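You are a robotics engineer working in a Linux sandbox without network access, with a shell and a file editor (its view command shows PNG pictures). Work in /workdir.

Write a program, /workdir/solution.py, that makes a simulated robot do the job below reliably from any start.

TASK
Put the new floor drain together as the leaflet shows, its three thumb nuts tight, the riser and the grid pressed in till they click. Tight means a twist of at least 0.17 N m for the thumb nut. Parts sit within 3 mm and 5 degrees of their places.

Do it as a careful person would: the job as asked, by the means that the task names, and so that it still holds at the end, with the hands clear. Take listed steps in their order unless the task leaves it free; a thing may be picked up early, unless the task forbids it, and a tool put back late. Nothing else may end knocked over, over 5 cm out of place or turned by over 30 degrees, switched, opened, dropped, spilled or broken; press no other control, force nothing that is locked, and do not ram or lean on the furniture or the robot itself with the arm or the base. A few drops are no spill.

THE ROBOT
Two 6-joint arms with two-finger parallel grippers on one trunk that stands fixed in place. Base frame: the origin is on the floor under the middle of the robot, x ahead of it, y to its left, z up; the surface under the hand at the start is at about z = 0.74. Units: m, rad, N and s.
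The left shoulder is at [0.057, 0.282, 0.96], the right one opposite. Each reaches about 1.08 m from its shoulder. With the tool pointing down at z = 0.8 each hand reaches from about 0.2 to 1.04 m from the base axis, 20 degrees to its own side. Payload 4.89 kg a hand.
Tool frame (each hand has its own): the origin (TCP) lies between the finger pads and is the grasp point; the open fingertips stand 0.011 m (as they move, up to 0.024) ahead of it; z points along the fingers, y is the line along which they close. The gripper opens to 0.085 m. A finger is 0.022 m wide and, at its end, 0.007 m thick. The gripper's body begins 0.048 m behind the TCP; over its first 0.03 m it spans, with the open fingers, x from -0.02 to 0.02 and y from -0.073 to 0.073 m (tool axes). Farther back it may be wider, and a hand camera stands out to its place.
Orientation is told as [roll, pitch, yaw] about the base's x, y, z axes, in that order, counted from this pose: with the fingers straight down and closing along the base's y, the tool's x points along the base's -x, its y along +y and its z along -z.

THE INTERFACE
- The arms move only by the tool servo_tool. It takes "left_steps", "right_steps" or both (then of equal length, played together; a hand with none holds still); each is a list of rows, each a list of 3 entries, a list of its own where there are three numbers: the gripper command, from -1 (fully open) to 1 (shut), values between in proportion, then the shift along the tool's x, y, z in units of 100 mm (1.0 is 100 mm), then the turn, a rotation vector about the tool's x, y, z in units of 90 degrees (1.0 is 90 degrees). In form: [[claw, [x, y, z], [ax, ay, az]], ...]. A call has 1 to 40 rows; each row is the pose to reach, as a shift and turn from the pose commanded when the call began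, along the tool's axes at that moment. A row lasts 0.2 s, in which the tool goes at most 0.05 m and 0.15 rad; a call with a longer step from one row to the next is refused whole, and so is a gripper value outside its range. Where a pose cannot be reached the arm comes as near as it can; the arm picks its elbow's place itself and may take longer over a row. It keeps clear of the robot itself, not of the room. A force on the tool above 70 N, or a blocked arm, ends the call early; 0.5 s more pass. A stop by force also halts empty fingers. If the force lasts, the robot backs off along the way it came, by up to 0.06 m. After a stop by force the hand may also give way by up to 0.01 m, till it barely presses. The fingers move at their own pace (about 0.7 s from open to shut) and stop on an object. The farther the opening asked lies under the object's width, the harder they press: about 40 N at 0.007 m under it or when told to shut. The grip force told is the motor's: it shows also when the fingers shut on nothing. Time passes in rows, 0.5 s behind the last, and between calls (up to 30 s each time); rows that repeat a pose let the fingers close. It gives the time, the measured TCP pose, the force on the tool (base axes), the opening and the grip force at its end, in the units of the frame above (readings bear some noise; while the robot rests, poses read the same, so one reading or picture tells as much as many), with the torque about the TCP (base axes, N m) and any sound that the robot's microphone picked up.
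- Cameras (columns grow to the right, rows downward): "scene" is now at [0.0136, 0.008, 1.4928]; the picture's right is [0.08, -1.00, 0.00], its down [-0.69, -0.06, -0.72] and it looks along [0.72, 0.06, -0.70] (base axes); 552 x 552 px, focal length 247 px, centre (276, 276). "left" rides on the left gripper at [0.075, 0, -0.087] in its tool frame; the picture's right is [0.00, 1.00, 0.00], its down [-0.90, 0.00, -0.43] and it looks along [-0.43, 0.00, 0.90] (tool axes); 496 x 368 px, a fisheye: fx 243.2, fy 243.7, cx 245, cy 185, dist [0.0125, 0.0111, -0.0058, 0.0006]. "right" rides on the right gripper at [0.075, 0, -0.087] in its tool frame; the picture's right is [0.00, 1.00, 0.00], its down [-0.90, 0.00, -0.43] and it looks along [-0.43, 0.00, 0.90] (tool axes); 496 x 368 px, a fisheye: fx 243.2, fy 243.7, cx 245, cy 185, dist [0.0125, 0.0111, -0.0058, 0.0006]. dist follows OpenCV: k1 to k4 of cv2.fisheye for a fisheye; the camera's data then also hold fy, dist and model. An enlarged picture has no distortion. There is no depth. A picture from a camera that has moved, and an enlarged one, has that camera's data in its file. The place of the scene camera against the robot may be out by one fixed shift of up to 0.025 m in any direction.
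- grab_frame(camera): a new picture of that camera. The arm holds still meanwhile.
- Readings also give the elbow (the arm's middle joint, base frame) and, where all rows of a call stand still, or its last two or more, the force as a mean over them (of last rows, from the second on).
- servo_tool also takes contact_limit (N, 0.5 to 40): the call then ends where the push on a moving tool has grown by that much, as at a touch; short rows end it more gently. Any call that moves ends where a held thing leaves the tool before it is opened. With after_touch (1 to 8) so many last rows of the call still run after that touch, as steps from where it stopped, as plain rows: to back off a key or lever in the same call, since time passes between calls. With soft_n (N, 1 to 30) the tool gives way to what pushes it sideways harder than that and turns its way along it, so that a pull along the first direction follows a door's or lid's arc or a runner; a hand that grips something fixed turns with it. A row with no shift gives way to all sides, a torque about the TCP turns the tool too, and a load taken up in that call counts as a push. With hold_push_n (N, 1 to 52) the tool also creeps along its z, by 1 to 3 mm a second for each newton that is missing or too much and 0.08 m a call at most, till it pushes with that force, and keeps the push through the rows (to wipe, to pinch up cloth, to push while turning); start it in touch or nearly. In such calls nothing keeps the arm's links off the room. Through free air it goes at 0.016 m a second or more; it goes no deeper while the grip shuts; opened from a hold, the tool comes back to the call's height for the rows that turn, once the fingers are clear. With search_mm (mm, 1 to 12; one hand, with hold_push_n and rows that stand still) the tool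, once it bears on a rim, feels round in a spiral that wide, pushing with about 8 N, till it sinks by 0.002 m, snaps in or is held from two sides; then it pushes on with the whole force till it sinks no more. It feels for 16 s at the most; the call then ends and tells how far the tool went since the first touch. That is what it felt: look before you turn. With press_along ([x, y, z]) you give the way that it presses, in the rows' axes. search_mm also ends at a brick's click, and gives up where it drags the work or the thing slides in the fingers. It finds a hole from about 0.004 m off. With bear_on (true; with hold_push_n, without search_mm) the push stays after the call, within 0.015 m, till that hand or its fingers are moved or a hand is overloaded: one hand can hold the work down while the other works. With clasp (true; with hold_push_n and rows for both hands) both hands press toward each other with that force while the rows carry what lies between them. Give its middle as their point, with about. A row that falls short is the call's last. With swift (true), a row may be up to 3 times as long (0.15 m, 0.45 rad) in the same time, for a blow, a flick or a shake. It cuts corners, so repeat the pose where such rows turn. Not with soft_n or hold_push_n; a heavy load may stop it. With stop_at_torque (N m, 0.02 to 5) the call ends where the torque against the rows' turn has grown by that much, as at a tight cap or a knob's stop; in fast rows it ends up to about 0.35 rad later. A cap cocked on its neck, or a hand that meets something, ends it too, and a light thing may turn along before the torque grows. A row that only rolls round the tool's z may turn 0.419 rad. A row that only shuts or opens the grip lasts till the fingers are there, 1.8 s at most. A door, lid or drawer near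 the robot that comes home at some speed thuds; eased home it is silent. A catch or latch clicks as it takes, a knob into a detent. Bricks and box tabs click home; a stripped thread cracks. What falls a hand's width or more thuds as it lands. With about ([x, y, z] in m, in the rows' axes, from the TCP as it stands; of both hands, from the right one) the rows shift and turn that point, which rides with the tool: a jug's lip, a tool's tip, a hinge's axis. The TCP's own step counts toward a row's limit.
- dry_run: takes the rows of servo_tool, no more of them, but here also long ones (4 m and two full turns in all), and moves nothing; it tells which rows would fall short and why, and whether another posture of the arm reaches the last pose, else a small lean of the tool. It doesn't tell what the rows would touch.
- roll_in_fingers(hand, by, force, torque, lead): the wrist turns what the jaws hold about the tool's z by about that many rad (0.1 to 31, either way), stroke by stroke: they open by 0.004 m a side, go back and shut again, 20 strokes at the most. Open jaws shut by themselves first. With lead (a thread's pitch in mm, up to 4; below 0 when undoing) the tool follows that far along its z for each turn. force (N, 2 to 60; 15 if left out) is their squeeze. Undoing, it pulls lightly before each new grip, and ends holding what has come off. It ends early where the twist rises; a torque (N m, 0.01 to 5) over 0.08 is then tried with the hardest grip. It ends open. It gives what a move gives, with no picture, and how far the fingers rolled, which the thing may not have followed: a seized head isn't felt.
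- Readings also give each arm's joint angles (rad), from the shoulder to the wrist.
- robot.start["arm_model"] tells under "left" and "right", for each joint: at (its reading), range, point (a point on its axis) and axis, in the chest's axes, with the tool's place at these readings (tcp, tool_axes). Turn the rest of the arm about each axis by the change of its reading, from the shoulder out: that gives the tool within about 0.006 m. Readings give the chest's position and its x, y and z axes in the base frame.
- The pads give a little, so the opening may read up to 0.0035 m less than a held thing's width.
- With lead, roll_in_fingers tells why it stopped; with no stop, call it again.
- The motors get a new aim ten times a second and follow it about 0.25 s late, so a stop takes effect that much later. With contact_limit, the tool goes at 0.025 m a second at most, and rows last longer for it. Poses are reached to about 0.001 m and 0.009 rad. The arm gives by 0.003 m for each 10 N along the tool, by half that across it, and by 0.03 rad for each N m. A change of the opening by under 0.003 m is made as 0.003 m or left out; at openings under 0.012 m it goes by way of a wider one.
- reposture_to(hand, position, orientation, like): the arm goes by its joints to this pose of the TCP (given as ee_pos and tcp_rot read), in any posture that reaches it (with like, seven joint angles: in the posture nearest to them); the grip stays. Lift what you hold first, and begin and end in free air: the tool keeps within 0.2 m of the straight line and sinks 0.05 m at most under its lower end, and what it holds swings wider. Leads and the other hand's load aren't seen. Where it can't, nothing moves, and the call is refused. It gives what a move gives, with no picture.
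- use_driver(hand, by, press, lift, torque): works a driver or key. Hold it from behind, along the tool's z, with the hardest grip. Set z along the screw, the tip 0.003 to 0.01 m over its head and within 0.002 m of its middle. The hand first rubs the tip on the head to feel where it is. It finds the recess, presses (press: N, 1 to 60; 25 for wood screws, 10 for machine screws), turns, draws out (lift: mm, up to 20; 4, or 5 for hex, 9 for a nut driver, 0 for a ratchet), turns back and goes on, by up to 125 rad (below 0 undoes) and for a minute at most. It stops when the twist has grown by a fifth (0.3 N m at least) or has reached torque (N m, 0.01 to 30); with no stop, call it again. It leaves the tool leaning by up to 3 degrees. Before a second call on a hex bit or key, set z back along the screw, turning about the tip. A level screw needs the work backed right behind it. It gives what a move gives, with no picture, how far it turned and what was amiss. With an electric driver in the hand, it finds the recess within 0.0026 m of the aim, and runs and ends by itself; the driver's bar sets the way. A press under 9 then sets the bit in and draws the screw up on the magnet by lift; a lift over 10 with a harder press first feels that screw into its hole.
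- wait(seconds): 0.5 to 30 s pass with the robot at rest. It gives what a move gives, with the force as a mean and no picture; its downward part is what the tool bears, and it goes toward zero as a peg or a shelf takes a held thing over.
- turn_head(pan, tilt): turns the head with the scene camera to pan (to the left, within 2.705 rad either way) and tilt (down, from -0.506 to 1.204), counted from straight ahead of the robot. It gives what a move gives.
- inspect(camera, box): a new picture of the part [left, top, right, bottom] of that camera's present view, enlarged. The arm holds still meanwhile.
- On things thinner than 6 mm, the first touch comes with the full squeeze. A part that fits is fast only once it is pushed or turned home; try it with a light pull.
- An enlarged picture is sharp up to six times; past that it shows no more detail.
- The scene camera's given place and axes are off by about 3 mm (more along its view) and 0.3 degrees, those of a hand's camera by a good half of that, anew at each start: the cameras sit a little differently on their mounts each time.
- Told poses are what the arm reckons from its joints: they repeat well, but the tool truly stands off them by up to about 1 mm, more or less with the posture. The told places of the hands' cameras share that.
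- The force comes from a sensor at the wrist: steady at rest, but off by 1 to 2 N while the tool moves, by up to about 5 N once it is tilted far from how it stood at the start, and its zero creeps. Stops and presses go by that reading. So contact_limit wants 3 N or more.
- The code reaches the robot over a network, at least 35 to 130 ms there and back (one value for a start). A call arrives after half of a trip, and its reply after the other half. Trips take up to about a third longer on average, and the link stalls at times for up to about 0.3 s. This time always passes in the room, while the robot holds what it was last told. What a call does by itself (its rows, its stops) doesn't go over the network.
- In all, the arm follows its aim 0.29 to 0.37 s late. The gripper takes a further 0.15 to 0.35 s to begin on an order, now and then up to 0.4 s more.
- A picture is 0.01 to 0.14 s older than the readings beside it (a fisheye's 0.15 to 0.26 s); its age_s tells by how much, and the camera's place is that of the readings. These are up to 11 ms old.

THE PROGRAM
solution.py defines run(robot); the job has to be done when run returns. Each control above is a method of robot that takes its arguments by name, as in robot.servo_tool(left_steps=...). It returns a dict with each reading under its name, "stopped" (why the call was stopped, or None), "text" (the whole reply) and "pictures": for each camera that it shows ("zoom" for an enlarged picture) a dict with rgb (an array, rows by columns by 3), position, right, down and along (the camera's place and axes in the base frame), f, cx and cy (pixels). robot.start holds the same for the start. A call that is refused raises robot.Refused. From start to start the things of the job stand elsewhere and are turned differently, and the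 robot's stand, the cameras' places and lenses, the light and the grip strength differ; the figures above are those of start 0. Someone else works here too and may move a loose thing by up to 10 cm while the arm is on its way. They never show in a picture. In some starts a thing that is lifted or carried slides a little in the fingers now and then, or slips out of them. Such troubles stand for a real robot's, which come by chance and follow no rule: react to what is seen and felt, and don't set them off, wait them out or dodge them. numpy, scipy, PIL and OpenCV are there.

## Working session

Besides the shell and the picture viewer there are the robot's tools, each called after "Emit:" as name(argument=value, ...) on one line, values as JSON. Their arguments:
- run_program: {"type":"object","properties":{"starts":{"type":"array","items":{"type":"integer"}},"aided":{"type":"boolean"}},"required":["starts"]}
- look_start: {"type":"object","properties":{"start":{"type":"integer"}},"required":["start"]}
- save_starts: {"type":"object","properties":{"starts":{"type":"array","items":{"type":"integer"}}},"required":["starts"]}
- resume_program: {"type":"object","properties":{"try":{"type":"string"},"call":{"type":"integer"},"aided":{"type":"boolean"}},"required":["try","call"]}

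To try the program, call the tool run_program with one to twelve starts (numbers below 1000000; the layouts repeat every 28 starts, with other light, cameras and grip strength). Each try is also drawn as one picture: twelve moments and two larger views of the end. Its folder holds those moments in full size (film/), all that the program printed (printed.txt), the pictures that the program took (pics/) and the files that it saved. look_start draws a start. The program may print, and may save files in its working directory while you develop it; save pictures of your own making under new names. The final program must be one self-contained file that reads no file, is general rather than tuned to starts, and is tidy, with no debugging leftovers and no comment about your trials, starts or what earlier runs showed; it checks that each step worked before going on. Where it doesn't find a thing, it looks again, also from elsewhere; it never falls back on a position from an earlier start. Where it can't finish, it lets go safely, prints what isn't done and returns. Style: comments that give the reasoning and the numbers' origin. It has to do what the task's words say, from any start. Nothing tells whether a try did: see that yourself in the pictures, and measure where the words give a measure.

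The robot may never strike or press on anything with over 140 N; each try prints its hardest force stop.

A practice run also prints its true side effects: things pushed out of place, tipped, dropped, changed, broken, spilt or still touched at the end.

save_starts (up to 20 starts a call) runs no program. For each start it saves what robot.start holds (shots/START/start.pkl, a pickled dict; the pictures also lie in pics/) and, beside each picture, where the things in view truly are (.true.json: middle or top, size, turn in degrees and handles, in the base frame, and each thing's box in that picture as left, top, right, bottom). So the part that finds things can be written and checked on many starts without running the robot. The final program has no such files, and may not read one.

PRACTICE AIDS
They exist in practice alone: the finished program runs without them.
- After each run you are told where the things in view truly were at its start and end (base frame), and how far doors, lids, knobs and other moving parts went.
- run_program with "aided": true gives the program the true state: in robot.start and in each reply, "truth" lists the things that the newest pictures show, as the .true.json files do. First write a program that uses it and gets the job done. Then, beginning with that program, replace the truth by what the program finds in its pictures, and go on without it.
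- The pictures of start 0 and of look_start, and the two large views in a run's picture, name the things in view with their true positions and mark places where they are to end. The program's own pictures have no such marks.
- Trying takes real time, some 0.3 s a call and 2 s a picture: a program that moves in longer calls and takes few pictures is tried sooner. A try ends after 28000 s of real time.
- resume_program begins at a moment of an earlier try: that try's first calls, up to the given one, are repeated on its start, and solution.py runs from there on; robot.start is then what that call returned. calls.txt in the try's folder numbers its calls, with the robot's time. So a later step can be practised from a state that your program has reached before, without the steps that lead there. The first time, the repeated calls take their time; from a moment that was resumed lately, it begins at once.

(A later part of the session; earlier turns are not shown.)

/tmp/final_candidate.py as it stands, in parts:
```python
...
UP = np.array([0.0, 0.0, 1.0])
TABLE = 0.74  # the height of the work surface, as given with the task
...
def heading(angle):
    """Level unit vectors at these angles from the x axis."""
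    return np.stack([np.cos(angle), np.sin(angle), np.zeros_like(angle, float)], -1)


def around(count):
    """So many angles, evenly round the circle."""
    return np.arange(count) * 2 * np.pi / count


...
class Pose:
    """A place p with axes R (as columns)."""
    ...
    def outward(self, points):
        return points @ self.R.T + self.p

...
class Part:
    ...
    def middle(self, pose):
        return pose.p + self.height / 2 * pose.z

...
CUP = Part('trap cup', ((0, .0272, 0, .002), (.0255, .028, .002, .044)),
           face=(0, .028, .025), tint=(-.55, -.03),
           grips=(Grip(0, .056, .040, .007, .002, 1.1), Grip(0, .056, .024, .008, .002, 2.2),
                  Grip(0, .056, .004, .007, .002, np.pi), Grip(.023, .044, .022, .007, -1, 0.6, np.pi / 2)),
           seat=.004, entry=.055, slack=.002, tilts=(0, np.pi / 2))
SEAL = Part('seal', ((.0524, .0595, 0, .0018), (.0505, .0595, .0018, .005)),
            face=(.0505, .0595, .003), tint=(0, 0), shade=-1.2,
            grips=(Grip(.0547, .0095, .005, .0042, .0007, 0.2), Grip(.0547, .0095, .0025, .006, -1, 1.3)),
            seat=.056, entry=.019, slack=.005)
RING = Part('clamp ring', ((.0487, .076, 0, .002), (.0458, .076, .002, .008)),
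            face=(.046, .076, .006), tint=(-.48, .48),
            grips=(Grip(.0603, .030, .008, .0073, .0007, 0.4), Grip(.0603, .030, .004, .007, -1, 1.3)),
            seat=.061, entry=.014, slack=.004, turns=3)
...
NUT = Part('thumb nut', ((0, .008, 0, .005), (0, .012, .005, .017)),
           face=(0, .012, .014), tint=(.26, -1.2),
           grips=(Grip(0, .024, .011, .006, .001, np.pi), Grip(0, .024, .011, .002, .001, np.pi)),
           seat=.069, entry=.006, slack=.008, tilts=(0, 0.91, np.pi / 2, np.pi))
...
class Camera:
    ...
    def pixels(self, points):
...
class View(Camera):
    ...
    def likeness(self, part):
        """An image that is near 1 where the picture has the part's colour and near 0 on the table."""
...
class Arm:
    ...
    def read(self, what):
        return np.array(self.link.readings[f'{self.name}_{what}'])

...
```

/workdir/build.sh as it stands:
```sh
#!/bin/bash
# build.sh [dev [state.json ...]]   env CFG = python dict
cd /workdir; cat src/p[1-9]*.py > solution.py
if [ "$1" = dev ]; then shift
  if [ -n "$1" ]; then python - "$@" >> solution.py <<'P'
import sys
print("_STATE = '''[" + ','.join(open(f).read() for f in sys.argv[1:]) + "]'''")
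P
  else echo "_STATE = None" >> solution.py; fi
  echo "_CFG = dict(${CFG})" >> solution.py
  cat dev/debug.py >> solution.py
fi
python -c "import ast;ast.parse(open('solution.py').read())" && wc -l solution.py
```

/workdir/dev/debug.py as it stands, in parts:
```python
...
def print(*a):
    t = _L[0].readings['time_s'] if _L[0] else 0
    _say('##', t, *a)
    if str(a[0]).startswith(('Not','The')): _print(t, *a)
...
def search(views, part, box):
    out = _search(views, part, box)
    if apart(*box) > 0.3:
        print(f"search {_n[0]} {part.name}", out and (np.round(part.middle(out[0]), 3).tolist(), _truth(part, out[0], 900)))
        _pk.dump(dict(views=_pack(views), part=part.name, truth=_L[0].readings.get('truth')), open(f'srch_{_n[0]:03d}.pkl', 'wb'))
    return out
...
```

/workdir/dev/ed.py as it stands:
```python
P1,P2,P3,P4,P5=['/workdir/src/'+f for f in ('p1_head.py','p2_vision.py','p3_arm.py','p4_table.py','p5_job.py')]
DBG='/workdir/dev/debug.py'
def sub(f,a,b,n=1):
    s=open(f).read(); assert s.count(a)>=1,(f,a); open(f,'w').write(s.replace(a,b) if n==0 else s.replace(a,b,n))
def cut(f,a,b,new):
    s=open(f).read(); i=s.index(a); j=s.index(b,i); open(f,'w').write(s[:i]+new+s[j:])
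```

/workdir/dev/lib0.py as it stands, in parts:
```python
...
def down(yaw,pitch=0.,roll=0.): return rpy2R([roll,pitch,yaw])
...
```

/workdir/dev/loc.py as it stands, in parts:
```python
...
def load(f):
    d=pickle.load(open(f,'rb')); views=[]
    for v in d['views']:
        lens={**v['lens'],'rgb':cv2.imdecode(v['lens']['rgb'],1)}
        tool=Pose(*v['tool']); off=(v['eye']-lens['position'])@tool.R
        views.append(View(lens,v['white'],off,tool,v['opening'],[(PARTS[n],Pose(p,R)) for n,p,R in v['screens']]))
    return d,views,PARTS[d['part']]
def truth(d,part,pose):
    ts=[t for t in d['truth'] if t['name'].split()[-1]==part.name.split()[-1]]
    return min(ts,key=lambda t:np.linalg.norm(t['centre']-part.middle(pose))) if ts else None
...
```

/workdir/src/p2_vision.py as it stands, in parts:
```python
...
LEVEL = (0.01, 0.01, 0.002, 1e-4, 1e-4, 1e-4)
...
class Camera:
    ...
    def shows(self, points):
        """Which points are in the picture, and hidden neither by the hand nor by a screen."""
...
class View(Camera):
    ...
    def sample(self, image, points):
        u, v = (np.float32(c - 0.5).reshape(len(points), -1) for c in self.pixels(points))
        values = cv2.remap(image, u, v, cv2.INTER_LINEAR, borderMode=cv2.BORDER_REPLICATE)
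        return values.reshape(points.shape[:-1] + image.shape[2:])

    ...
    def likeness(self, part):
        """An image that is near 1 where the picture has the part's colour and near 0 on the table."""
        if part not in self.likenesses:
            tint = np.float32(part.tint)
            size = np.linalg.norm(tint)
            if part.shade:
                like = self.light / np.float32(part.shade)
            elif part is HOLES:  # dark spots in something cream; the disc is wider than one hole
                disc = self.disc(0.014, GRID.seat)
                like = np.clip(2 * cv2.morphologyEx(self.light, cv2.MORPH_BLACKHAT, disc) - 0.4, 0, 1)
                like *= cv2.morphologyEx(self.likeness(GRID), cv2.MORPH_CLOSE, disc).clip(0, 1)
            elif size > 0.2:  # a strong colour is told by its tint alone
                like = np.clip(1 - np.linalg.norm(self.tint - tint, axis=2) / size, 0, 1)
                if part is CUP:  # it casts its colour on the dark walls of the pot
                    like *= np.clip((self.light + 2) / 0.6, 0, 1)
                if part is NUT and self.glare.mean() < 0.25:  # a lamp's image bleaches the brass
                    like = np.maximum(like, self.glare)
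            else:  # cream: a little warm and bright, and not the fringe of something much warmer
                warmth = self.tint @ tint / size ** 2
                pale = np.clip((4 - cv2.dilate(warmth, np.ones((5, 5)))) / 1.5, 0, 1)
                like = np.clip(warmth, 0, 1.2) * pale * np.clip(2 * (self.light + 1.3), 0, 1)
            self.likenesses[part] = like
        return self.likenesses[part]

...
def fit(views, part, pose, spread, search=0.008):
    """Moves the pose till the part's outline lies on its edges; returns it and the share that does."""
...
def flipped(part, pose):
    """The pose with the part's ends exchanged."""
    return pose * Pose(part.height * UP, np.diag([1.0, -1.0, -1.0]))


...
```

Emit:
run_program(starts=[178,177], aided=true)

```text
start 178: the program ran to its end; ended at 739 s after 370 calls; force stops 0; side effects: drain nut1 on the floor; picture: runs/047_start178/film.png
truly, at the start (base frame, m): drain pot middle [0.864, 0.024, 0.777], turned -106.0 degrees; trap cup middle [1.025, 0.047, 0.762], turned -126.0 degrees; flange seal middle [0.926, -0.192, 0.754], turned -70.0 degrees; clamp ring middle [0.833, 0.353, 0.756], turned -111.0 degrees; hair sieve middle [0.803, 0.186, 0.754], turned -167.0 degrees; thumb nut middle [0.691, 0.194, 0.748], turned -78.0 degrees; thumb nut middle [0.721, -0.005, 0.748], turned 46.0 degrees; thumb nut middle [0.785, -0.209, 0.748], turned 95.0 degrees; drain riser middle [0.958, -0.412, 0.782], turned -131.0 degrees; drain grid middle [0.773, -0.363, 0.748], turned 18.0 degrees; seal rest middle [0.926, -0.192, 0.746], turned -70.0 degrees
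truly, at the end (base frame, m): drain pot middle [0.844, 0.024, 0.777], turned -106.0 degrees; trap cup middle [0.834, 0.028, 0.766], turned -101.0 degrees; clamp ring middle [0.834, 0.027, 0.805], turned -106.0 degrees; hair sieve middle [0.803, 0.186, 0.754], turned -167.0 degrees; thumb nut middle [0.419, 0.299, 0.008], turned -92.0 degrees; thumb nut middle [0.772, 0.045, 0.821], turned -115.0 degrees; thumb nut middle [0.849, -0.035, 0.821], turned -145.0 degrees; drain riser middle [0.958, -0.412, 0.782], turned -131.0 degrees; drain grid middle [0.773, -0.363, 0.748], turned 18.0 degrees; ring rest middle [0.833, 0.353, 0.746], turned -111.0 degrees
738.7 Not done: start a thumb nut, tighten a thumb nut, tighten a thumb nut, tighten a thumb nut, fit the riser, press the riser in, fit the sieve, press the grid in.

start 177: the program ran to its end; ended at 764 s after 396 calls; force stops 0; side effects: drain nut2 on the floor; picture: runs/047_start177/film.png
truly, at the start (base frame, m): drain pot middle [0.764, 0.026, 0.777], turned -175.0 degrees; trap cup middle [0.914, 0.086, 0.762], turned 9.0 degrees; flange seal middle [0.858, -0.255, 0.754], turned -110.0 degrees; clamp ring middle [0.674, 0.28, 0.756], turned -82.0 degrees; hair sieve middle [0.945, 0.234, 0.754], turned -63.0 degrees; thumb nut middle [0.639, 0.127, 0.748], turned 162.0 degrees; thumb nut middle [0.651, -0.118, 0.748], turned 101.0 degrees; thumb nut middle [0.708, -0.121, 0.748], turned 8.0 degrees; drain riser middle [0.702, -0.212, 0.782], turned -1.0 degrees; drain grid middle [0.75, -0.474, 0.748], turned 67.0 degrees; ring rest middle [0.674, 0.28, 0.746], turned -82.0 degrees; seal rest middle [0.858, -0.255, 0.746], turned -110.0 degrees
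truly, at the end (base frame, m): drain pot middle [0.762, 0.023, 0.777], turned -178.0 degrees; trap cup middle [0.762, 0.034, 0.766], turned 17.0 degrees; clamp ring middle [0.762, 0.034, 0.805], turned -58.0 degrees; hair sieve middle [0.946, 0.228, 0.754], turned -61.0 degrees; thumb nut middle [0.76, 0.098, 0.821], turned 36.0 degrees; thumb nut middle [0.708, 0.0, 0.821], turned 44.0 degrees; drain riser middle [0.702, -0.212, 0.782], turned -1.0 degrees; drain grid middle [0.75, -0.474, 0.748], turned 67.0 degrees; ring rest middle [0.674, 0.28, 0.746], turned -82.0 degrees; seal rest middle [0.859, -0.256, 0.746], turned -110.0 degrees
764.3 Not done: start a thumb nut, tighten a thumb nut, tighten a thumb nut, tighten a thumb nut, fit the riser, press the riser in, fit the sieve, press the grid in.
```

```bash
cd /workdir && ./sm 047_start178 | tail -32; ./sm 047_start177 | tail -32
```

```text
120 d63 cup q=0.90 [0.755,-0.114,0.762] tilt=0.0 err [0.8 0.9 0. ] tilt 0  plan r0 0.0/0.0
167 d90 cup q=0.76 [0.834,0.028,0.766] tilt=0.0 err [0.4 0. 0.6] tilt 0  plan r0 0.0/0.0
214 d117 seal q=0.76 [0.833,0.028,0.798] tilt=0.0 err [0.4 0.1 0.9] tilt 0  plan l0 0.0/0.0
257 d144 ring q=0.89 [0.833,0.027,0.804] tilt=0.0 err [0.4 0.4 -0.9] tilt 0  plan l0 0.0/0.0  plan r0 0.0/0.0  plan l0 0.0/0.0
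374 LOSS
411 d226 nut q=0.06 [0.404,0.3,0.873] tilt=90.0 err [-367.7 255. 52.6] tilt 0
411 LA: the nut is not where it was last seen.
428 search 235 nut ([0.802,0.184,0.749],'err [30.3 139. -72.3] tilt 0')
447 d243 nut q=0.18 [0.81,0.196,0.753] tilt=90.0 err [38. 151.3 -67.3] tilt 0
447 LA: the nut is not where it was last seen.
466 search 252 nut ([0.802,0.185,0.75],'err [29.8 139.7 -71.2] tilt 0')
485 d260 nut q=0.01 [0.890,0.070,0.809] tilt=90.0 err [41.2 105.9 -11.6] tilt 0
485 LA: the nut is not where it was last seen.
504 search 269 nut ([0.802,0.185,0.748],'err [30.5 140.2 -72.6] tilt 0')
523 d277 nut q=0.89 [0.772,0.045,0.820] tilt=0.0 err [0.2 0.6 -0.4] tilt 0
523 LA: the nut is not where it was last seen.
538 search 286 nut ([0.802,0.185,0.748],'err [29.9 140.2 -72.7] tilt 0')
557 d294 nut q=0.76 [0.848,-0.034,0.820] tilt=0.0 err [-0.2 0.5 -0.3] tilt 0
557 LA: the nut is not where it was last seen.
591 d311 nut q=0.00 [0.549,-0.397,0.752] tilt=90.0 err [-299.2 -362.8 -69. ] tilt 0
591 LA: the nut is not where it was last seen.
610 search 320 nut ([0.803,0.186,0.749],'err [30.7 140.6 -71.7] tilt 0')
630 d328 nut q=0.19 [0.796,0.186,0.777] tilt=90.0 err [24. 141.2 -43.7] tilt 0
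630 LA: the nut is not where it was last seen.
649 search 337 nut ([0.802,0.184,0.748],'err [29.8 139.3 -72.9] tilt 0')
667 d345 nut q=0.32 [0.831,0.199,0.756] tilt=113.1 err [59.3 154.2 -64.1] tilt 0
691 d352 nut q=0.21 [0.827,0.201,0.752] tilt=52.1 err [55.6 156.6 -68.9] tilt 0
691 LA: the nut is not where it was last seen.
710 search 361 nut ([0.803,0.185,0.749],'err [30.5 140.2 -72.5] tilt 0')
729 d369 nut q=0.00 [0.880,0.064,0.799] tilt=90.0 err [31.3 99.2 -21.3] tilt 0
729 LA: the nut is not where it was last seen.
738 Not done

64 outlet -86 -175.0  plan l1 0.1/0.1
95 d47 cup q=0.92 [0.875,0.14,0.762] tilt=0.0 err [-0.9 0. 0.1] tilt 0  plan l0 0.0/0.0
135 d72 cup q=0.87 [0.761,0.036,0.766] tilt=0.0 err [-0.1 -0.5 0.8] tilt 0  plan r0 0.0/0.0
183 d101 seal q=0.85 [0.762,0.036,0.798] tilt=0.0 err [-0.7 -0.6 0.4] tilt 0  plan l0 0.0/0.0
224 d127 ring q=0.81 [0.761,0.037,0.805] tilt=0.0 err [-0.4 0. -1.1] tilt 1  plan r0 0.0/0.0  plan r0 0.0/0.0  plan l0 0.0/0.0  plan r0 0.0/0.0
372 LOSS
405 d239 nut q=0.04 [0.415,-0.277,0.875] tilt=90.0 err [-292.2 -277.5 54. ] tilt 0
405 LA: the nut is not where it was last seen.
422 search 248 nut ([0.936,0.237,0.769],'err [176.1 138.6 -52.4] tilt 0')
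441 d256 nut q=0.39 [0.975,0.230,0.754] tilt=111.9 err [215.6 132.2 -66.7] tilt 0
464 d263 nut q=0.43 [0.976,0.232,0.754] tilt=110.7 err [216. 134.7 -66.8] tilt 0  plan l1 0.8/1.1
480 LA: the fingers missed the nut.
512 d286 nut q=0.44 [0.977,0.222,0.754] tilt=110.5 err [217.2 124.4 -66.8] tilt 0
512 LA: there is no way to take hold of the nut.
550 d303 nut q=0.43 [0.976,0.226,0.754] tilt=67.2 err [216.3 128.9 -66.6] tilt 0
550 LA: there is no way to take hold of the nut.
586 d320 nut q=0.39 [0.977,0.224,0.754] tilt=111.9 err [217.1 126.2 -66.7] tilt 0
586 LA: the nut is not where it was last seen.
608 search 329 nut ([0.928,0.226,0.781],'err [168.3 128. -39.8] tilt 0')
626 d337 nut q=0.42 [0.977,0.227,0.754] tilt=109.4 err [217.8 129.2 -66.9] tilt 0
649 d344 nut q=0.40 [0.977,0.229,0.754] tilt=111.7 err [217.2 131.9 -66.7] tilt 0
649 LA: the nut is not where it was last seen.
669 search 353 nut ([0.944,0.226,0.749],'err [183.8 128. -72.3] tilt 0')
688 d361 nut q=0.00 [0.821,0.018,0.801] tilt=90.0 err [61.4 -79.9 -19.4] tilt 0
688 LA: the nut is not where it was last seen.
706 search 370 nut ([0.936,0.232,0.769],'err [176.1 133.9 -52.4] tilt 0')
724 d378 nut q=0.76 [0.759,0.098,0.820] tilt=0.0 err [-0.5 0.1 -0.5] tilt 0
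724 LA: the nut is not where it was last seen.
755 d395 nut q=0.00 [0.526,-0.306,0.752] tilt=90.0 err [-181.4 -306.4 -69. ] tilt 0
755 LA: the nut is not where it was last seen.
764 Not done
```

```bash
cd /workdir && cat dev/loc.py dev/lib0.py | head -70; sed -n 330,420p src/p2_vision.py; ls runs/*/loc_*.pkl | wc -l;  ls runs/*/srch_*.pkl | wc -l; nproc
```

```text
# offline check of discern on saved views:  python dev/loc.py [-v] glob...
import sys, glob, pickle, time, os
os.environ['OMP_NUM_THREADS']='1'; os.environ['OPENBLAS_NUM_THREADS']='1'
exec(''.join(open(f).read() for f in sorted(glob.glob('/workdir/src/p[1-9]*.py'))))
cv2.setNumThreads(1)
np.set_printoptions(precision=1, suppress=True, linewidth=200)
PARTS={p.name:p for p in (POT,STUD,OUTLET,REST,ROD,*ORDER)}
def load(f):
    d=pickle.load(open(f,'rb')); views=[]
    for v in d['views']:
        lens={**v['lens'],'rgb':cv2.imdecode(v['lens']['rgb'],1)}
        tool=Pose(*v['tool']); off=(v['eye']-lens['position'])@tool.R
        views.append(View(lens,v['white'],off,tool,v['opening'],[(PARTS[n],Pose(p,R)) for n,p,R in v['screens']]))
    return d,views,PARTS[d['part']]
def truth(d,part,pose):
    ts=[t for t in d['truth'] if t['name'].split()[-1]==part.name.split()[-1]]
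    return min(ts,key=lambda t:np.linalg.norm(t['centre']-part.middle(pose))) if ts else None
def draw(view, part, pose, text):
    im = np.clip(255 * (view.lens['rgb'] / 255.) ** 0.7, 0, 255).astype(np.uint8)
    P = outline(part, pose, view.eye)[0]
    if len(P):
        for u, v, s in zip(*view.pixels(P), view.shows(P)):
            if abs(u) < 2000 and abs(v) < 2000: cv2.circle(im, (int(u), int(v)), 1, (255, 0, 0) if s else (0, 0, 255), -1)
    cv2.putText(im, text, (4, 20), 0, 0.7, (255, 255, 0), 2)
    return im[..., ::-1]
def one(f):
    d,views,part=load(f); t0=time.process_time()
    pose,q=discern(views,part,Pose(*d['pose']))
    t=truth(d,part,pose); name=f.replace('/workdir/','').replace('runs/','').replace('start','').replace('/loc_',':')[:-4]
    cv2.imwrite('/tmp/loc/'+name.replace(':','_')+'.jpg',np.hstack([cv2.resize(draw(v,part,pose,f'{name} {q:.2f}'),(400,400)) for v in views]))
    if t is None: return False, f'{name} {part.name} q={q:.2f} no truth'
    e=(part.middle(pose)-t['centre'])*1e3; dt=np.degrees(pose.tilt)-t['tilt']
    if part in (SEAL,RING): dt=np.degrees(pose.tilt)-min(t['tilt'],180-t['tilt'])
    ok=np.linalg.norm(e)<2.8 and abs(dt)<6 and q>GOOD_FIT
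    return ok, f"{name} {part.name.split()[-1]} q={q:.2f} e={e} tilt {np.degrees(pose.tilt):.0f}/{t['tilt']} z={t['centre'][2]} {time.process_time()-t0:.0f}s"
if __name__=='__main__':
    from multiprocessing import Pool
    os.makedirs('/tmp/loc',exist_ok=True)
    a=[x for x in sys.argv[1:] if x!='-v']; only=os.environ.get('P')
    fs=sorted(f for g in a for f in glob.glob(f'/workdir/runs/{g}/loc_*.pkl'))
    if only: fs=[f for f in fs if pickle.load(open(f,'rb'))['part'].split()[-1] in only]
    res=Pool(os.cpu_count()).map(one,fs,1)
    for ok,s in res:
        if not ok or '-v' in sys.argv: print('ok ' if ok else 'BAD',s)
    print(sum(ok for ok,_ in res),'of',len(res))
import numpy as np, cv2, pickle
from scipy.spatial.transform import Rotation as Rot
R0=np.diag([-1.,1.,-1.])
def rpy2R(rpy): return Rot.from_euler('xyz',rpy).as_matrix()@R0
def down(yaw,pitch=0.,roll=0.): return rpy2R([roll,pitch,yaw])
def project(pic,P):
    P=np.atleast_2d(P)-pic['position']
    x,y,z=P@pic['right'],P@pic['down'],P@pic['along']
    if pic.get('model')=='fisheye':
        r=np.hypot(x,y); th=np.arctan2(r,z); k=pic['dist']
        td=th*(1+k[0]*th**2+k[1]*th**4+k[2]*th**6+k[3]*th**8)
        s=td/np.maximum(r,1e-9)
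        return np.stack([pic['cx']+pic['f']*x*s,pic['cy']+pic['fy']*y*s],1)
    return np.stack([pic['cx']+pic['f']*x/z,pic['cy']+pic['f']*y/z],1)
class Bot:
    def __init__(s,robot):
        s.r=robot; s.last=robot.start; s.claw={'left':-1.,'right':-1.}; s.pics=dict(robot.start['pictures']); s.log=[]
        s.truth=robot.start.get('truth')
    def take(s,r):
        if 'left_ee_pos' in r: s.last=r
        if r.get('stopped') and 'as much as was asked' not in r['stopped']: print('  STOP',r['time_s'],r['stopped'])
        if 'sound' in r['text']: print('  SOUND',r.get('time_s'),[l for l in r['text'].split(chr(10)) if 'sound' in l])
        s.pics.update(r.get('pictures') or {})
        if r.get('truth'): s.truth=r['truth']
        return r

    def support(points):
        return np.mean([view.sample(evidence, points) for view, evidence in zip(views, maps)], 0)

    def score(places, turns):
        """The halo weighs less, as the part itself may cover some of it; 1 cm inside table or pot costs nearly all."""
        points, beside = (places[:, None] + probes @ turns.as_matrix().transpose(0, 2, 1) for probes in (body, halo))
        sunk = np.minimum(gaps(points, solids).min(1), 0)
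        return support(points).mean(1) - 0.6 * support(beside).mean(1) + 80 * sunk

    seeds = random.uniform((*box[0], TABLE), (*box[1], TABLE + 0.14), (600, 200, 3))
    seeds = seeds.reshape(-1, 3)[np.argsort(-support(seeds), axis=None)[:300 if apart(*box) > 0.3 else 3000]]
    turns = Rotation.from_rotvec(unit(random.normal(size=(6000, 3))) * random.uniform(0, np.pi, (6000, 1)))
    places = random.choice(seeds, 6000) - turns.apply(random.choice(body, 6000))
    best = np.argsort(-score(places, turns))[:120]
    places, turns = places[best], turns[best]
    for size in np.geomspace(0.4, 0.03, 14):
        tries = np.repeat(np.arange(120), 16)
        steps = size * random.normal(size=(len(tries), 6)) * (np.arange(len(tries)) % 16 > 0)[:, None]
        places = places[tries] + 0.4 * part.radius * steps[:, :3]
        turns = Rotation.from_rotvec(steps[:, 3:]) * turns[tries]
        scores = score(places, turns).reshape(120, 16)
        best = scores.argmax(1) + 16 * np.arange(120)
        places, turns = places[best], turns[best]
    poses = []
    for k in np.argsort(-scores.max(1)):
        pose = Pose(places[k], turns[int(k)].as_matrix())
        known = any(np.linalg.norm(pose.p - other.p) < 0.01 and abs(pose.z @ other.z) > 0.95 for other in poses)
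        if scores[k].max() > 0.15 and not known:
            poses.append(pose)
    return [pose + -part.height / 2 * pose.z for pose in poses]


def flipped(part, pose):
    """The pose with the part's ends exchanged."""
    return pose * Pose(part.height * UP, np.diag([1.0, -1.0, -1.0]))


def discern(views, part, pose):
    """The pose of a part that lies near the given one, any way up, and the quality of its fit."""
    solids = tubes_of([screen for screen in views[0].screens if screen[0] not in (STUD, CUP)])

    def attempt(start, spread, bonus=0.0):
        """A fit and its merit: a part neither sinks into something nor floats, though it may lie on a rest.

        The merit is on the quality's scale, where the bonuses are just enough to break a tie.
        """
        found, quality = fit(views, part, start, spread, 0.005)
        gap = gaps(part.rims(found), solids).min()
        if part in (SIEVE, GRID) and found.z[2] > 0:  # flat as they are, they seldom turn over in a fall
            bonus += 0.05
        if part is NUT:  # it has much the same outline any way up, but the bore shows where its axis is
            bonus += 0.2 * np.mean([view.bore(found) for view in views])
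        sunk = -0.003 if part is NUT and abs(found.z[2]) < 0.9 else -0.001  # a knurled edge looks rounded off
        doubt = np.interp(gap, (-0.05, sunk, 0.001, 0.004, REST.height + 0.002, 0.1), (4, 0, 0, 0.15, 0.15, 2))
        return quality + bonus - doubt, found, quality

    def resting(near):
        """Outlines tell little of a stubby part's tilt, so those in which it lies still are preferred."""
        middle, bottom = part.middle(near), max(part.rims(near)[:, 2].min(), TABLE)
        for tilt in part.tilts:
            for yaw in around(8 if 0 < tilt < np.pi else 1):
                start = Pose((0, 0, 0), turn(tilt * heading(yaw)))
                start += [*(middle - part.middle(start))[:2], bottom - part.rims(start)[:, 2].min()]
                yield attempt(start, ANY_HEADING, 0.08)

    box = part.middle(pose)[:2] + [[-0.08], [0.08]]  # about as much as the enlarged views take in
    if part is GRID:
        for start in search(views, HOLES, box)[:1]:
            upright = start if start.z[2] > 0 else flipped(HOLES, start)
            found, quality = fit(views, GRID_ON_RISER, upright, ANY_WAY, 0.004)
            if quality > 0.6 and part.middle(found)[2] > TABLE + GRID.seat:
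                return found, quality
    starts = search(views, part, box)[:6]
    starts += [flipped(part, start) for start in starts if part not in (CUP, SEAL, RING)]
    tries = sorted((attempt(start, ANY_WAY) for start in [pose, *starts]), key=itemgetter(0), reverse=True)
    pivot = Pose(np.average([(low + high) / 2 for _, _, low, high in part.tubes],
                            weights=[outer ** 2 * (high - low) for _, outer, low, high in part.tubes]) * UP)
    for k, kick in zip(cycle(range(min(len(tries), 4))), np.random.default_rng(0).normal(size=(64, 6))):
        if tries[0][2] < 0.75:  # a fit may have caught only some of the edges, so the best four are shaken
            start = tries[k][1] * pivot * Pose(0.003 * kick[:3], turn(0.3 * kick[3:])) * pivot.inverse()
            tries[k] = max(tries[k], attempt(start, ANY_WAY), key=itemgetter(0))
            tries.sort(key=itemgetter(0), reverse=True)
    _, found, quality = max([tries[0], *resting(tries[0][1])], key=itemgetter(0))
    if found.z[2] < 0 and part in (CUP, SEAL, RING):  # their outlines are the same either way up
        found = flipped(part, found)
    if part is CUP:
        # Its inside is dark, about -1.3, and its underside as bright as the table. Where neither end
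        # shows, it is taken to lie as it was laid down.
        end = found.outward(0.018 * heading(around(24)) + CUP.height * UP)
        closed = np.median([view.sample(view.light, end) for view in views]) > -0.5
985
36
2
```

```bash
cd /workdir && cat > dev/hue.py <<'EOF'
import sys; sys.argv=sys.argv[:1]
__name__='x'
exec(open('/workdir/dev/loc.py').read())
rows={'thumb nut':[], 'sieve':[]}; nutfiles=[]
for f in sorted(glob.glob('/workdir/runs/0[2-4]*/loc_*.pkl')):
    d=pickle.load(open(f,'rb'))
    if d['part'] not in rows or not d['truth']: continue
    try: d,views,part=load(f)
    except Exception as e: continue
    t=truth(d,part,Pose(*d['pose']))
    if t is None or np.linalg.norm(t['centre']-part.middle(Pose(*d['pose'])))>0.06: continue
    if part is NUT: nutfiles.append(f)
    vals=[]
    for v in views:
        u,w=v.pixels(np.array([t['centre']])); r=v.lens['f']*(0.012 if part is NUT else 0.04)/np.linalg.norm(t['centre']-v.eye)
        yy,xx=np.mgrid[:v.light.shape[0],:v.light.shape[1]]
        m=(np.hypot(xx-u[0],yy-w[0])<r)&(v.likeness(NUT)>0.4)&(v.glare<0.1)
        vals.append(v.tint[m])
    vals=np.vstack(vals)
    if len(vals)>50:
        h=vals[:,0]/-vals[:,1]
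        rows[part.name].append(np.percentile(h,[5,50,95]))
for k,r in rows.items():
    r=np.array(r); np.set_printoptions(precision=2); print(k,len(r)); print(np.percentile(r,[0,5,50,95,100],axis=0))
pickle.dump(nutfiles,open('/tmp/nutfiles.pkl','wb'))
EOF
python dev/hue.py
```

```text
thumb nut 134
[[0.17 0.2  0.28]
 [0.18 0.22 0.3 ]
 [0.21 0.24 0.36]
 [0.22 0.25 0.39]
 [0.23 0.29 0.65]]
sieve 91
[[0.58 0.84 1.04]
 [0.63 0.89 1.07]
 [0.67 0.93 1.08]
 [0.75 0.95 1.1 ]
 [0.78 0.96 1.1 ]]
```

```bash
cd /workdir && (P=nut timeout 560 python dev/loc.py '03[0-9]*' '04[0-9]*' > /tmp/nut_before.txt; tail -30 /tmp/nut_before.txt | cut -c1-130)
```

```text
BAD 034_124:197 nut q=0.00 e=[-143.2 -270.2    5. ] tilt 90/0 z=0.748 9s
BAD 034_124:214 nut q=0.07 e=[-135.7 -415.1    4. ] tilt 90/0 z=0.748 8s
BAD 034_124:231 nut q=0.00 e=[-124.4 -315.3    4. ] tilt 90/0 z=0.748 9s
BAD 034_124:248 nut q=0.00 e=[-118.8 -292.8    4. ] tilt 90/0 z=0.748 9s
BAD 034_124:300 nut q=0.45 e=[ 1.2 -0.4  3.6] tilt 52/180 z=0.748 7s
BAD 034_124:307 nut q=0.47 e=[ 0.6 -1.   3.6] tilt 52/180 z=0.748 6s
BAD 038_17:155 nut q=0.01 e=[ 25.  -98.2   4.8] tilt 90/0 z=0.748 8s
BAD 041_141:192 nut q=0.56 e=[0.2 0.2 4.9] tilt 52/0 z=0.748 8s
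BAD 041_143:155 nut q=0.43 e=[144.1 143.8 -66. ] tilt 52/0 z=0.821 8s
BAD 041_143:162 nut q=0.34 e=[147.7 152.1 -63.1] tilt 60/0 z=0.821 9s
BAD 042_152:217 nut q=0.75 e=[-0.9 -0.2  3. ] tilt 12/0 z=0.748 8s
BAD 047_177:239 nut q=0.04 e=[-292.2 -277.5   54. ] tilt 90/0 z=0.821 8s
BAD 047_177:256 nut q=0.39 e=[215.6 132.2 -66.7] tilt 112/0 z=0.821 9s
BAD 047_177:263 nut q=0.43 e=[216.  134.7 -66.8] tilt 111/0 z=0.821 9s
BAD 047_177:286 nut q=0.44 e=[217.2 124.4 -66.8] tilt 110/0 z=0.821 9s
BAD 047_177:303 nut q=0.43 e=[216.3 128.9 -66.6] tilt 67/0 z=0.821 9s
BAD 047_177:320 nut q=0.39 e=[217.1 126.2 -66.7] tilt 112/0 z=0.821 9s
BAD 047_177:337 nut q=0.42 e=[217.8 129.2 -66.9] tilt 109/0 z=0.821 9s
BAD 047_177:344 nut q=0.40 e=[217.2 131.9 -66.7] tilt 112/0 z=0.821 9s
BAD 047_177:361 nut q=0.00 e=[ 61.4 -79.9 -19.4] tilt 90/0 z=0.821 7s
BAD 047_177:395 nut q=0.00 e=[-181.4 -306.4  -69. ] tilt 90/0 z=0.821 8s
BAD 047_178:226 nut q=0.06 e=[-367.7  255.    52.6] tilt 90/0 z=0.821 8s
BAD 047_178:243 nut q=0.18 e=[ 38.  151.3 -67.3] tilt 90/0 z=0.821 9s
BAD 047_178:260 nut q=0.01 e=[ 41.2 105.9 -11.6] tilt 90/0 z=0.821 8s
BAD 047_178:311 nut q=0.00 e=[-299.2 -362.8  -69. ] tilt 90/0 z=0.821 8s
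BAD 047_178:328 nut q=0.19 e=[ 24.  141.2 -43.7] tilt 90/0 z=0.821 9s
BAD 047_178:345 nut q=0.32 e=[ 59.3 154.2 -64.1] tilt 113/0 z=0.821 9s
BAD 047_178:352 nut q=0.21 e=[ 55.6 156.6 -68.9] tilt 52/0 z=0.821 9s
BAD 047_178:369 nut q=0.00 e=[ 31.3  99.2 -21.3] tilt 90/0 z=0.821 7s
85 of 146
```

```bash
cd /workdir && python - <<'EOF'
exec(open('/workdir/dev/ed.py').read())
sub(P2,"""                if part is NUT and self.glare.mean() < 0.25:  # a lamp's image bleaches the brass
""","""                if part is NUT:  # brass has under 0.4 as much red as it lacks blue, the orange sieve over 0.6
                    like *= np.clip(1 - 10 * self.tint @ np.float32([1, 0.5]), 0, 1)
                if part is NUT and self.glare.mean() < 0.25:  # a lamp's image bleaches the brass
""")
EOF
(P=nut timeout 575 python dev/loc.py '03[0-9]*' '04[0-9]*' > /tmp/nut_after.txt; tail -1 /tmp/nut_after.txt)
```

```text
90 of 146
```

```bash
cd /workdir && python - <<'EOF'
def rd(f): return {l.split()[1]:l.strip() for l in open(f) if l.startswith('BAD')}
a,b=rd('/tmp/nut_before.txt'),rd('/tmp/nut_after.txt')
import re
for k in sorted(set(a)|set(b)):
    qa=a.get(k,'ok'); qb=b.get(k,'ok')
    f=lambda s: s if s=='ok' else re.sub(r' z=.*','',s.split(' nut ')[1])
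    q=lambda s: 1 if s=='ok' else float(re.search(r'q=(\S+)',s)[1])
    if max(q(qa),q(qb))>0.3: print(k,'|',f(qa),'|',f(qb))
EOF
```

```text
034_113:237 | q=0.77 e=[-0.3  1.6  1.1] tilt 59/52 | q=0.77 e=[-0.3  1.6  1.1] tilt 59/52
034_113:398 | q=0.73 e=[ 0.1  0.6 -6.5] tilt 0/180 | q=0.73 e=[ 0.1  0.6 -6.5] tilt 0/180
034_113:415 | q=0.85 e=[-0.3  0.6 -6.5] tilt 0/180 | q=0.85 e=[-0.3  0.6 -6.5] tilt 0/180
034_113:435 | q=0.87 e=[-0.2  0.5 -6. ] tilt 0/180 | q=0.87 e=[-0.2  0.5 -6. ] tilt 0/180
034_113:455 | q=0.88 e=[-0.   0.5 -6.4] tilt 0/180 | q=0.88 e=[-0.   0.5 -6.4] tilt 0/180
034_115:206 | q=0.36 e=[ 0.5 -1.1 -0.8] tilt 52/54 | ok
034_115:223 | q=0.31 e=[ 1.  -1.8 -1.8] tilt 52/54 | ok
034_115:274 | q=0.30 e=[ 0.1 -1.4  0.7] tilt 52/54 | ok
034_115:324 | q=0.43 e=[-0.9  0.  -1.6] tilt 68/54 | ok
034_115:331 | q=0.28 e=[ 0.4 -1.5 -0.8] tilt 52/54 | ok
034_115:348 | q=0.31 e=[ 1.1 -1.7 -1.7] tilt 52/54 | ok
034_117:329 | q=0.29 e=[ 1.2 -1.   7.4] tilt 90/180 | q=0.46 e=[0.6 1.1 1.2] tilt 180/180
034_123:191 | q=0.74 e=[-0.7  0.2  3.5] tilt 176/0 | q=0.74 e=[-0.7  0.3  3.6] tilt 175/0
034_124:265 | ok | q=0.86 e=[ 0.8 -0.8  4.6] tilt 180/0
034_124:300 | q=0.45 e=[ 1.2 -0.4  3.6] tilt 52/180 | q=0.45 e=[ 1.2 -0.4  3.6] tilt 52/180
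034_124:307 | q=0.47 e=[ 0.6 -1.   3.6] tilt 52/180 | q=0.47 e=[ 0.6 -1.   3.6] tilt 52/180
041_141:192 | q=0.56 e=[0.2 0.2 4.9] tilt 52/0 | q=0.71 e=[ 0.4 -0.4  1.4] tilt 7/0
041_143:155 | q=0.43 e=[144.1 143.8 -66. ] tilt 52/0 | q=0.00 e=[230.7  48.6  32.4] tilt 90/0
041_143:162 | q=0.34 e=[147.7 152.1 -63.1] tilt 60/0 | q=0.00 e=[144.9 139.  -67.2] tilt 90/0
042_152:217 | q=0.75 e=[-0.9 -0.2  3. ] tilt 12/0 | q=0.73 e=[-0.8 -0.   4. ] tilt 168/0
047_177:256 | q=0.39 e=[215.6 132.2 -66.7] tilt 112/0 | q=0.00 e=[182.6 126.4 -50.1] tilt 90/0
047_177:263 | q=0.43 e=[216.  134.7 -66.8] tilt 111/0 | q=0.01 e=[219.8 124.4 -69.4] tilt 52/0
047_177:286 | q=0.44 e=[217.2 124.4 -66.8] tilt 110/0 | q=0.01 e=[218.8 143.  -65.6] tilt 90/0
047_177:303 | q=0.43 e=[216.3 128.9 -66.6] tilt 67/0 | q=0.01 e=[220.5 125.4 -72.5] tilt 180/0
047_177:320 | q=0.39 e=[217.1 126.2 -66.7] tilt 112/0 | q=0.01 e=[220.3 135.5 -68.4] tilt 52/0
047_177:337 | q=0.42 e=[217.8 129.2 -66.9] tilt 109/0 | q=0.00 e=[174.8 132.6 -40.7] tilt 90/0
047_177:344 | q=0.40 e=[217.2 131.9 -66.7] tilt 112/0 | q=0.01 e=[219.1 121.7 -72.5] tilt 0/0
047_178:345 | q=0.32 e=[ 59.3 154.2 -64.1] tilt 113/0 | q=0.00 e=[ 41.3 139.6 -67.7] tilt 52/0
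```

```bash
cd /tmp/loc && python - <<'EOF'
import cv2,numpy as np
ims=[cv2.imread(f'{n}.jpg') for n in ('034_124_265','034_123_191','042_152_217','034_113_415')]
cv2.imwrite('/tmp/m.png',np.vstack(ims))
EOF
```

```text
(no output)
```

View /tmp/m.png

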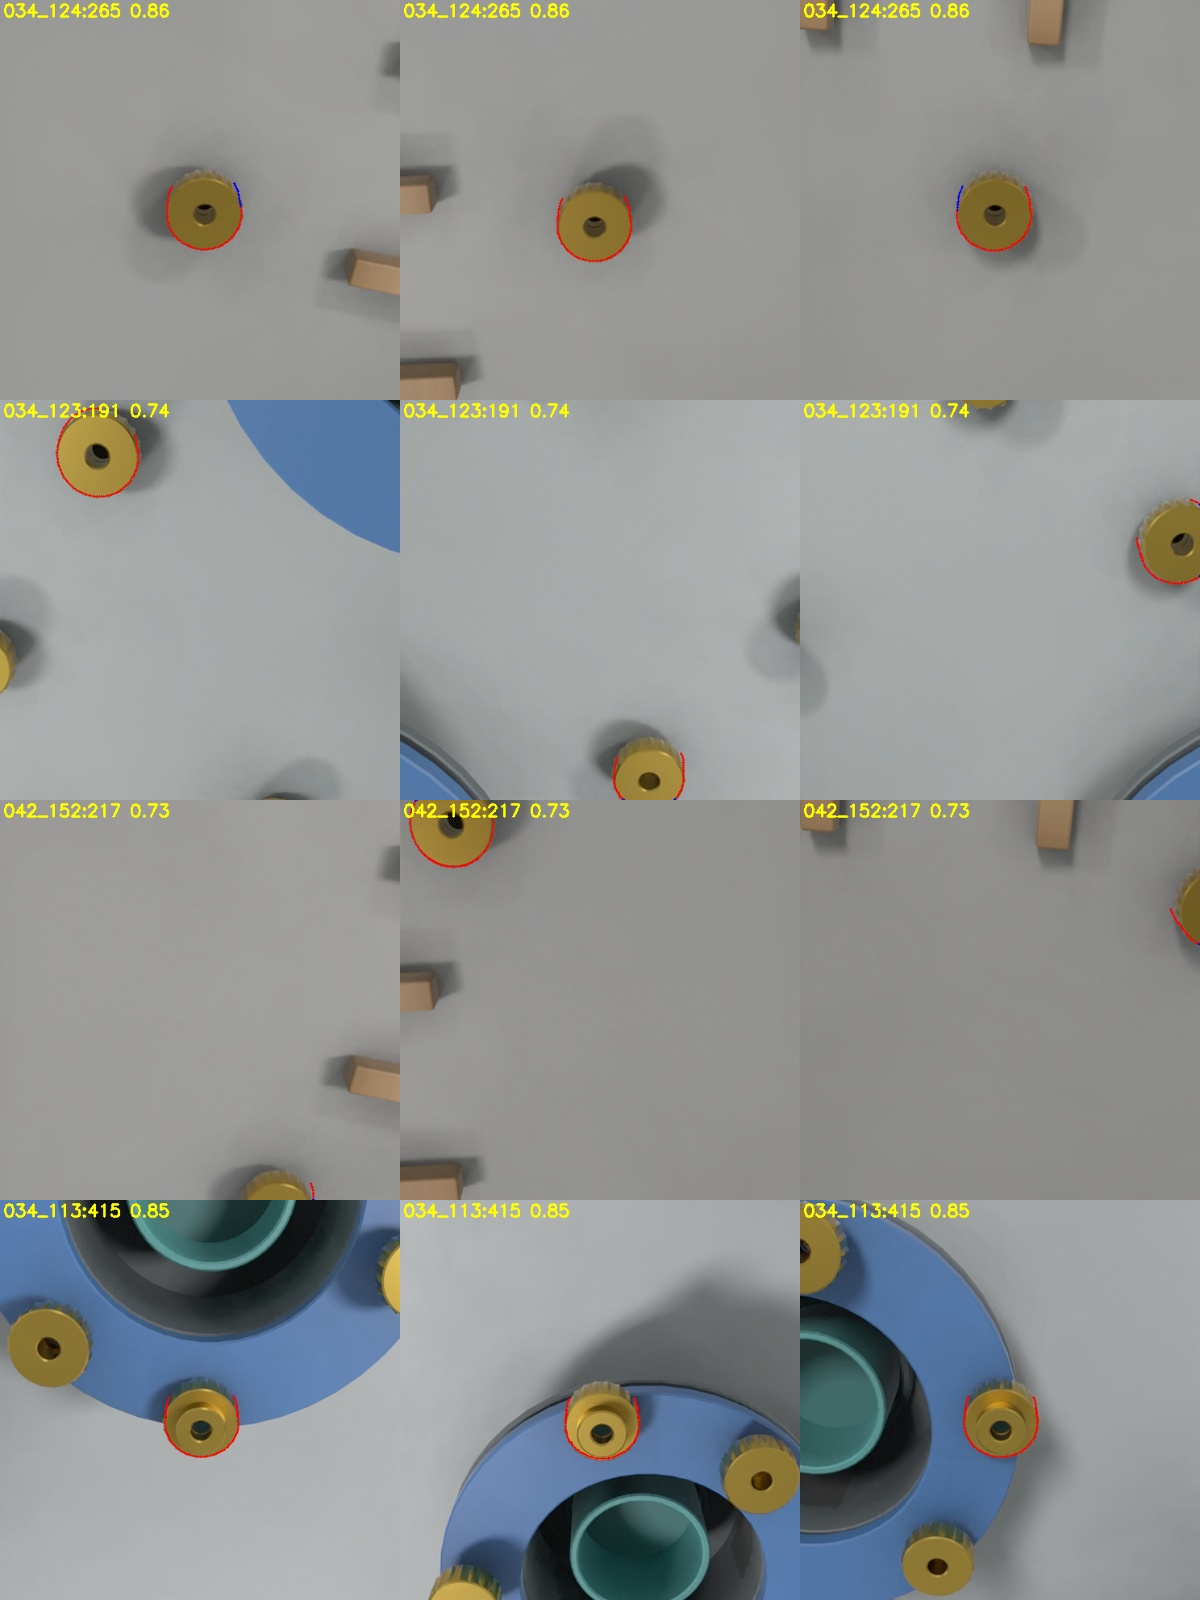

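```bash
cd /workdir && sed -n 420,432p src/p2_vision.py && cat > dev/even.py <<'EOF'
import sys; sys.argv=sys.argv[:1]
__name__='x'
exec(open('/workdir/dev/loc.py').read())
out=[]
for f in pickle.load(open('/tmp/nutfiles.pkl','rb')):
    d,views,part=load(f); t=truth(d,part,Pose(*d['pose']))
    if 15<t['tilt']<165: continue
    up=t['tilt']<90
    pose=Pose(np.array(t['centre'])-0.0085*UP+(0 if up else -0.005)*UP)   # upright stand-in with the body in place
    pose,q=fit(views,NUT,pose,LEVEL,0.004)
    vals=[]
    for v in views:
        pts=pose.outward(np.linspace(0.0055,0.0095,9)[:,None]*heading(around(24))[:,None]+NUT.height*UP)
        sh=v.shows(pts).all(1)
        if sh.sum()>8: vals.append(np.ptp(v.sample(v.light,pts),axis=1)[sh])
    if vals:
        a=np.concatenate(vals); out.append((up,round(float(np.mean(a)),3),round(float(np.median(a)),3),round(q,2),f[14:27]+f[-8:-4]))
for up in (True,False):
    r=sorted(o[1:] for o in out if o[0]==up); print(up,len(r)); print(r[:3],r[-8:] if up else r[3:12]); print(np.percentile([x[1] for x in r],[0,10,50,90,100])*100)
EOF
python dev/even.py
```

```text
        # shows, it is taken to lie as it was laid down.
        end = found.outward(0.018 * heading(around(24)) + CUP.height * UP)
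        closed = np.median([view.sample(view.light, end) for view in views]) > -0.5
        if closed if found.tilt < 1.1 else found.z @ pose.z < 0:
            found = flipped(part, found)
    return found + max(TABLE - part.rims(found)[:, 2].min(), 0) * UP, quality


def leaflet_face(across, up):
    """Points of the leaflet's front, from the middle of its foot: it leans back by 20 degrees."""
    return np.stack(np.broadcast_arrays(up * np.sin(0.35), across, up * np.cos(0.35)), -1).reshape(-1, 3)


True 52
[(0.021, 0.022, np.float64(0.88), '042_start171/_205'), (0.022, 0.022, np.float64(0.89), '035_start113/_475'), (0.023, 0.023, np.float64(0.89), '029_start66/l_495')] [(0.063, 0.059, np.float64(0.9), '042_start157/_187'), (0.07, 0.068, np.float64(0.82), '034_start120/_513'), (0.073, 0.073, np.float64(0.89), '029_start64/l_575'), (0.077, 0.074, np.float64(0.81), '029_start69/l_401'), (0.079, 0.073, np.float64(0.89), '029_start69/l_571'), (0.08, 0.074, np.float64(0.87), '029_start60/l_283'), (0.082, 0.081, np.float64(0.86), '029_start56/l_409'), (0.084, 0.078, np.float64(0.82), '029_start64/l_433')]
[2.2 2.4 4.2 7.2 8.1]
False 20
[(0.418, 0.337, np.float64(0.88), '034_start117/_358'), (0.448, 0.38, np.float64(0.87), '029_start66/l_372'), (0.45, 0.358, np.float64(0.89), '034_start121/_286')] [(0.473, 0.385, np.float64(0.82), '034_start121/_158'), (0.504, 0.42, np.float64(0.86), '029_start62/l_365'), (0.515, 0.384, np.float64(0.84), '029_start56/l_314'), (0.522, 0.431, np.float64(0.82), '025_start10/l_303'), (0.555, 0.533, np.float64(0.86), '035_start113/_419'), (0.601, 0.441, np.float64(0.72), '034_start113/_398'), (0.63, 0.493, np.float64(0.58), '029_start69/l_361'), (0.66, 0.472, np.float64(0.85), '034_start113/_475'), (0.661, 0.466, np.float64(0.87), '034_start113/_509')]
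[33.7 37.8 46.9 51.2 99. ]
```

```bash
cd /workdir && python - <<'EOF'
exec(open('/workdir/dev/ed.py').read())
sub(P2,"""def flipped(part, pose):
    \"\"\"The pose with the part's ends exchanged.\"\"\"
    return pose * Pose(part.height * UP, np.diag([1.0, -1.0, -1.0]))
""","""def flipped(part, pose):
    \"\"\"The pose with the part's ends exchanged.\"\"\"
    return pose * Pose(part.height * UP, np.diag([1.0, -1.0, -1.0]))


def true_way_up(views, part, found, laid):
    \"\"\"Settles which end of a part is which where its outline doesn't tell; laid is how it was expected to lie.\"\"\"
    if found.z[2] < 0 and part in (CUP, SEAL, RING):
        found = flipped(part, found)
    if part is CUP:
        # Its inside is dark, about -1.3, and its underside as bright as the table. Where neither end
        # shows, it is taken to lie as it was laid down.
        end = found.outward(0.018 * heading(around(24)) + CUP.height * UP)
        closed = np.median([view.sample(view.light, end) for view in views]) > -0.5
        return flipped(part, found) if (closed if found.tilt < 1.1 else found.z @ laid.z < 0) else found
    if part is NUT and abs(found.z[2]) > 0.9:
        # Turned over with its body kept in place, it shifts by the collar's 5 mm. The shade across its
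        # flat top varies by under 0.1; upside down, the collar's edge makes that over 0.3.
        upright, inverted = sorted((found, flipped(part, found) + 0.005 * found.z), key=lambda pose: pose.tilt)
        spokes = upright.outward(np.linspace(0.0055, 0.0095, 9)[:, None] * heading(around(24))[:, None])
        spokes += NUT.height * upright.z
        uneven = np.hstack([np.ptp(view.sample(view.light, spokes), 1)[view.shows(spokes).all(1)] for view in views])
        return inverted if 2 * np.sum(uneven > 0.2) > len(uneven) else upright
    return found
""")
cut(P2,"""    if found.z[2] < 0 and part in (CUP, SEAL, RING):  # their outlines""","""    return found + max(TABLE - part.rims""","""    found = true_way_up(views, part, found, pose)
""")
EOF
sed -n '/^def discern/,/^def leaflet_face/p' src/p2_vision.py | tail -12; (P=nut timeout 575 python dev/loc.py '029*' '03[0-9]*' '04[0-2]*' > /tmp/nut_after2.txt; awk '{split($4,a,"="); if (a[2]>0.3) print}' /tmp/nut_after2.txt; tail -1 /tmp/nut_after2.txt)
```

```text
                            weights=[outer ** 2 * (high - low) for _, outer, low, high in part.tubes]) * UP)
    for k, kick in zip(cycle(range(min(len(tries), 4))), np.random.default_rng(0).normal(size=(64, 6))):
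        if tries[0][2] < 0.75:  # a fit may have caught only some of the edges, so the best four are shaken
            start = tries[k][1] * pivot * Pose(0.003 * kick[:3], turn(0.3 * kick[3:])) * pivot.inverse()
            tries[k] = max(tries[k], attempt(start, ANY_WAY), key=itemgetter(0))
            tries.sort(key=itemgetter(0), reverse=True)
    _, found, quality = max([tries[0], *resting(tries[0][1])], key=itemgetter(0))
    found = true_way_up(views, part, found, pose)
    return found + max(TABLE - part.rims(found)[:, 2].min(), 0) * UP, quality


def leaflet_face(across, up):
```

```bash
cd /workdir && (P=nut python dev/loc.py '029*' '03[0-9]*' '04[0-2]*' > /tmp/nut_after2.txt; awk '{split($4,a,"="); if (a[2]>0.3) print}' /tmp/nut_after2.txt; tail -1 /tmp/nut_after2.txt)
```

```text
Still running in the background as job /tmp/bash_jobs.1000/5641565356cd (pid 12037).
```

```bash
cat /tmp/bash_jobs.1000/5641565356cd/stdout /tmp/bash_jobs.1000/5641565356cd/stderr | cut -c1-120
```

```text
BAD 029_57:463 nut q=0.46 e=[1.3 0.3 0. ] tilt 90/90 z=0.752 8s
BAD 029_58:436 nut q=0.34 e=[-127.  -128.4  -51.3] tilt 90/0 z=0.821 8s
BAD 029_58:518 nut q=0.38 e=[-234.8 -315.7  108.2] tilt 52/90 z=0.752 7s
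BAD 029_59:423 nut q=0.50 e=[-0. -2.  0.] tilt 90/90 z=0.752 6s
BAD 034_113:237 nut q=0.77 e=[-0.3  1.6  1.1] tilt 59/52 z=0.751 3s
BAD 034_117:329 nut q=0.46 e=[0.6 1.1 1.2] tilt 180/180 z=0.748 4s
BAD 034_124:300 nut q=0.45 e=[ 1.2 -0.4  3.6] tilt 52/180 z=0.748 8s
BAD 034_124:307 nut q=0.47 e=[ 0.6 -1.   3.6] tilt 52/180 z=0.748 5s
BAD 041_141:192 nut q=0.71 e=[ 0.4 -0.4  1.4] tilt 7/0 z=0.748 8s
BAD 042_152:217 nut q=0.73 e=[-1.5 -0.8  2. ] tilt 12/0 z=0.748 9s
160 of 219
```

```bash
cd /workdir && awk 'length>120' src/*.py | wc -l; CFG="" ./build.sh dev
```

```text
0
1997 solution.py
```

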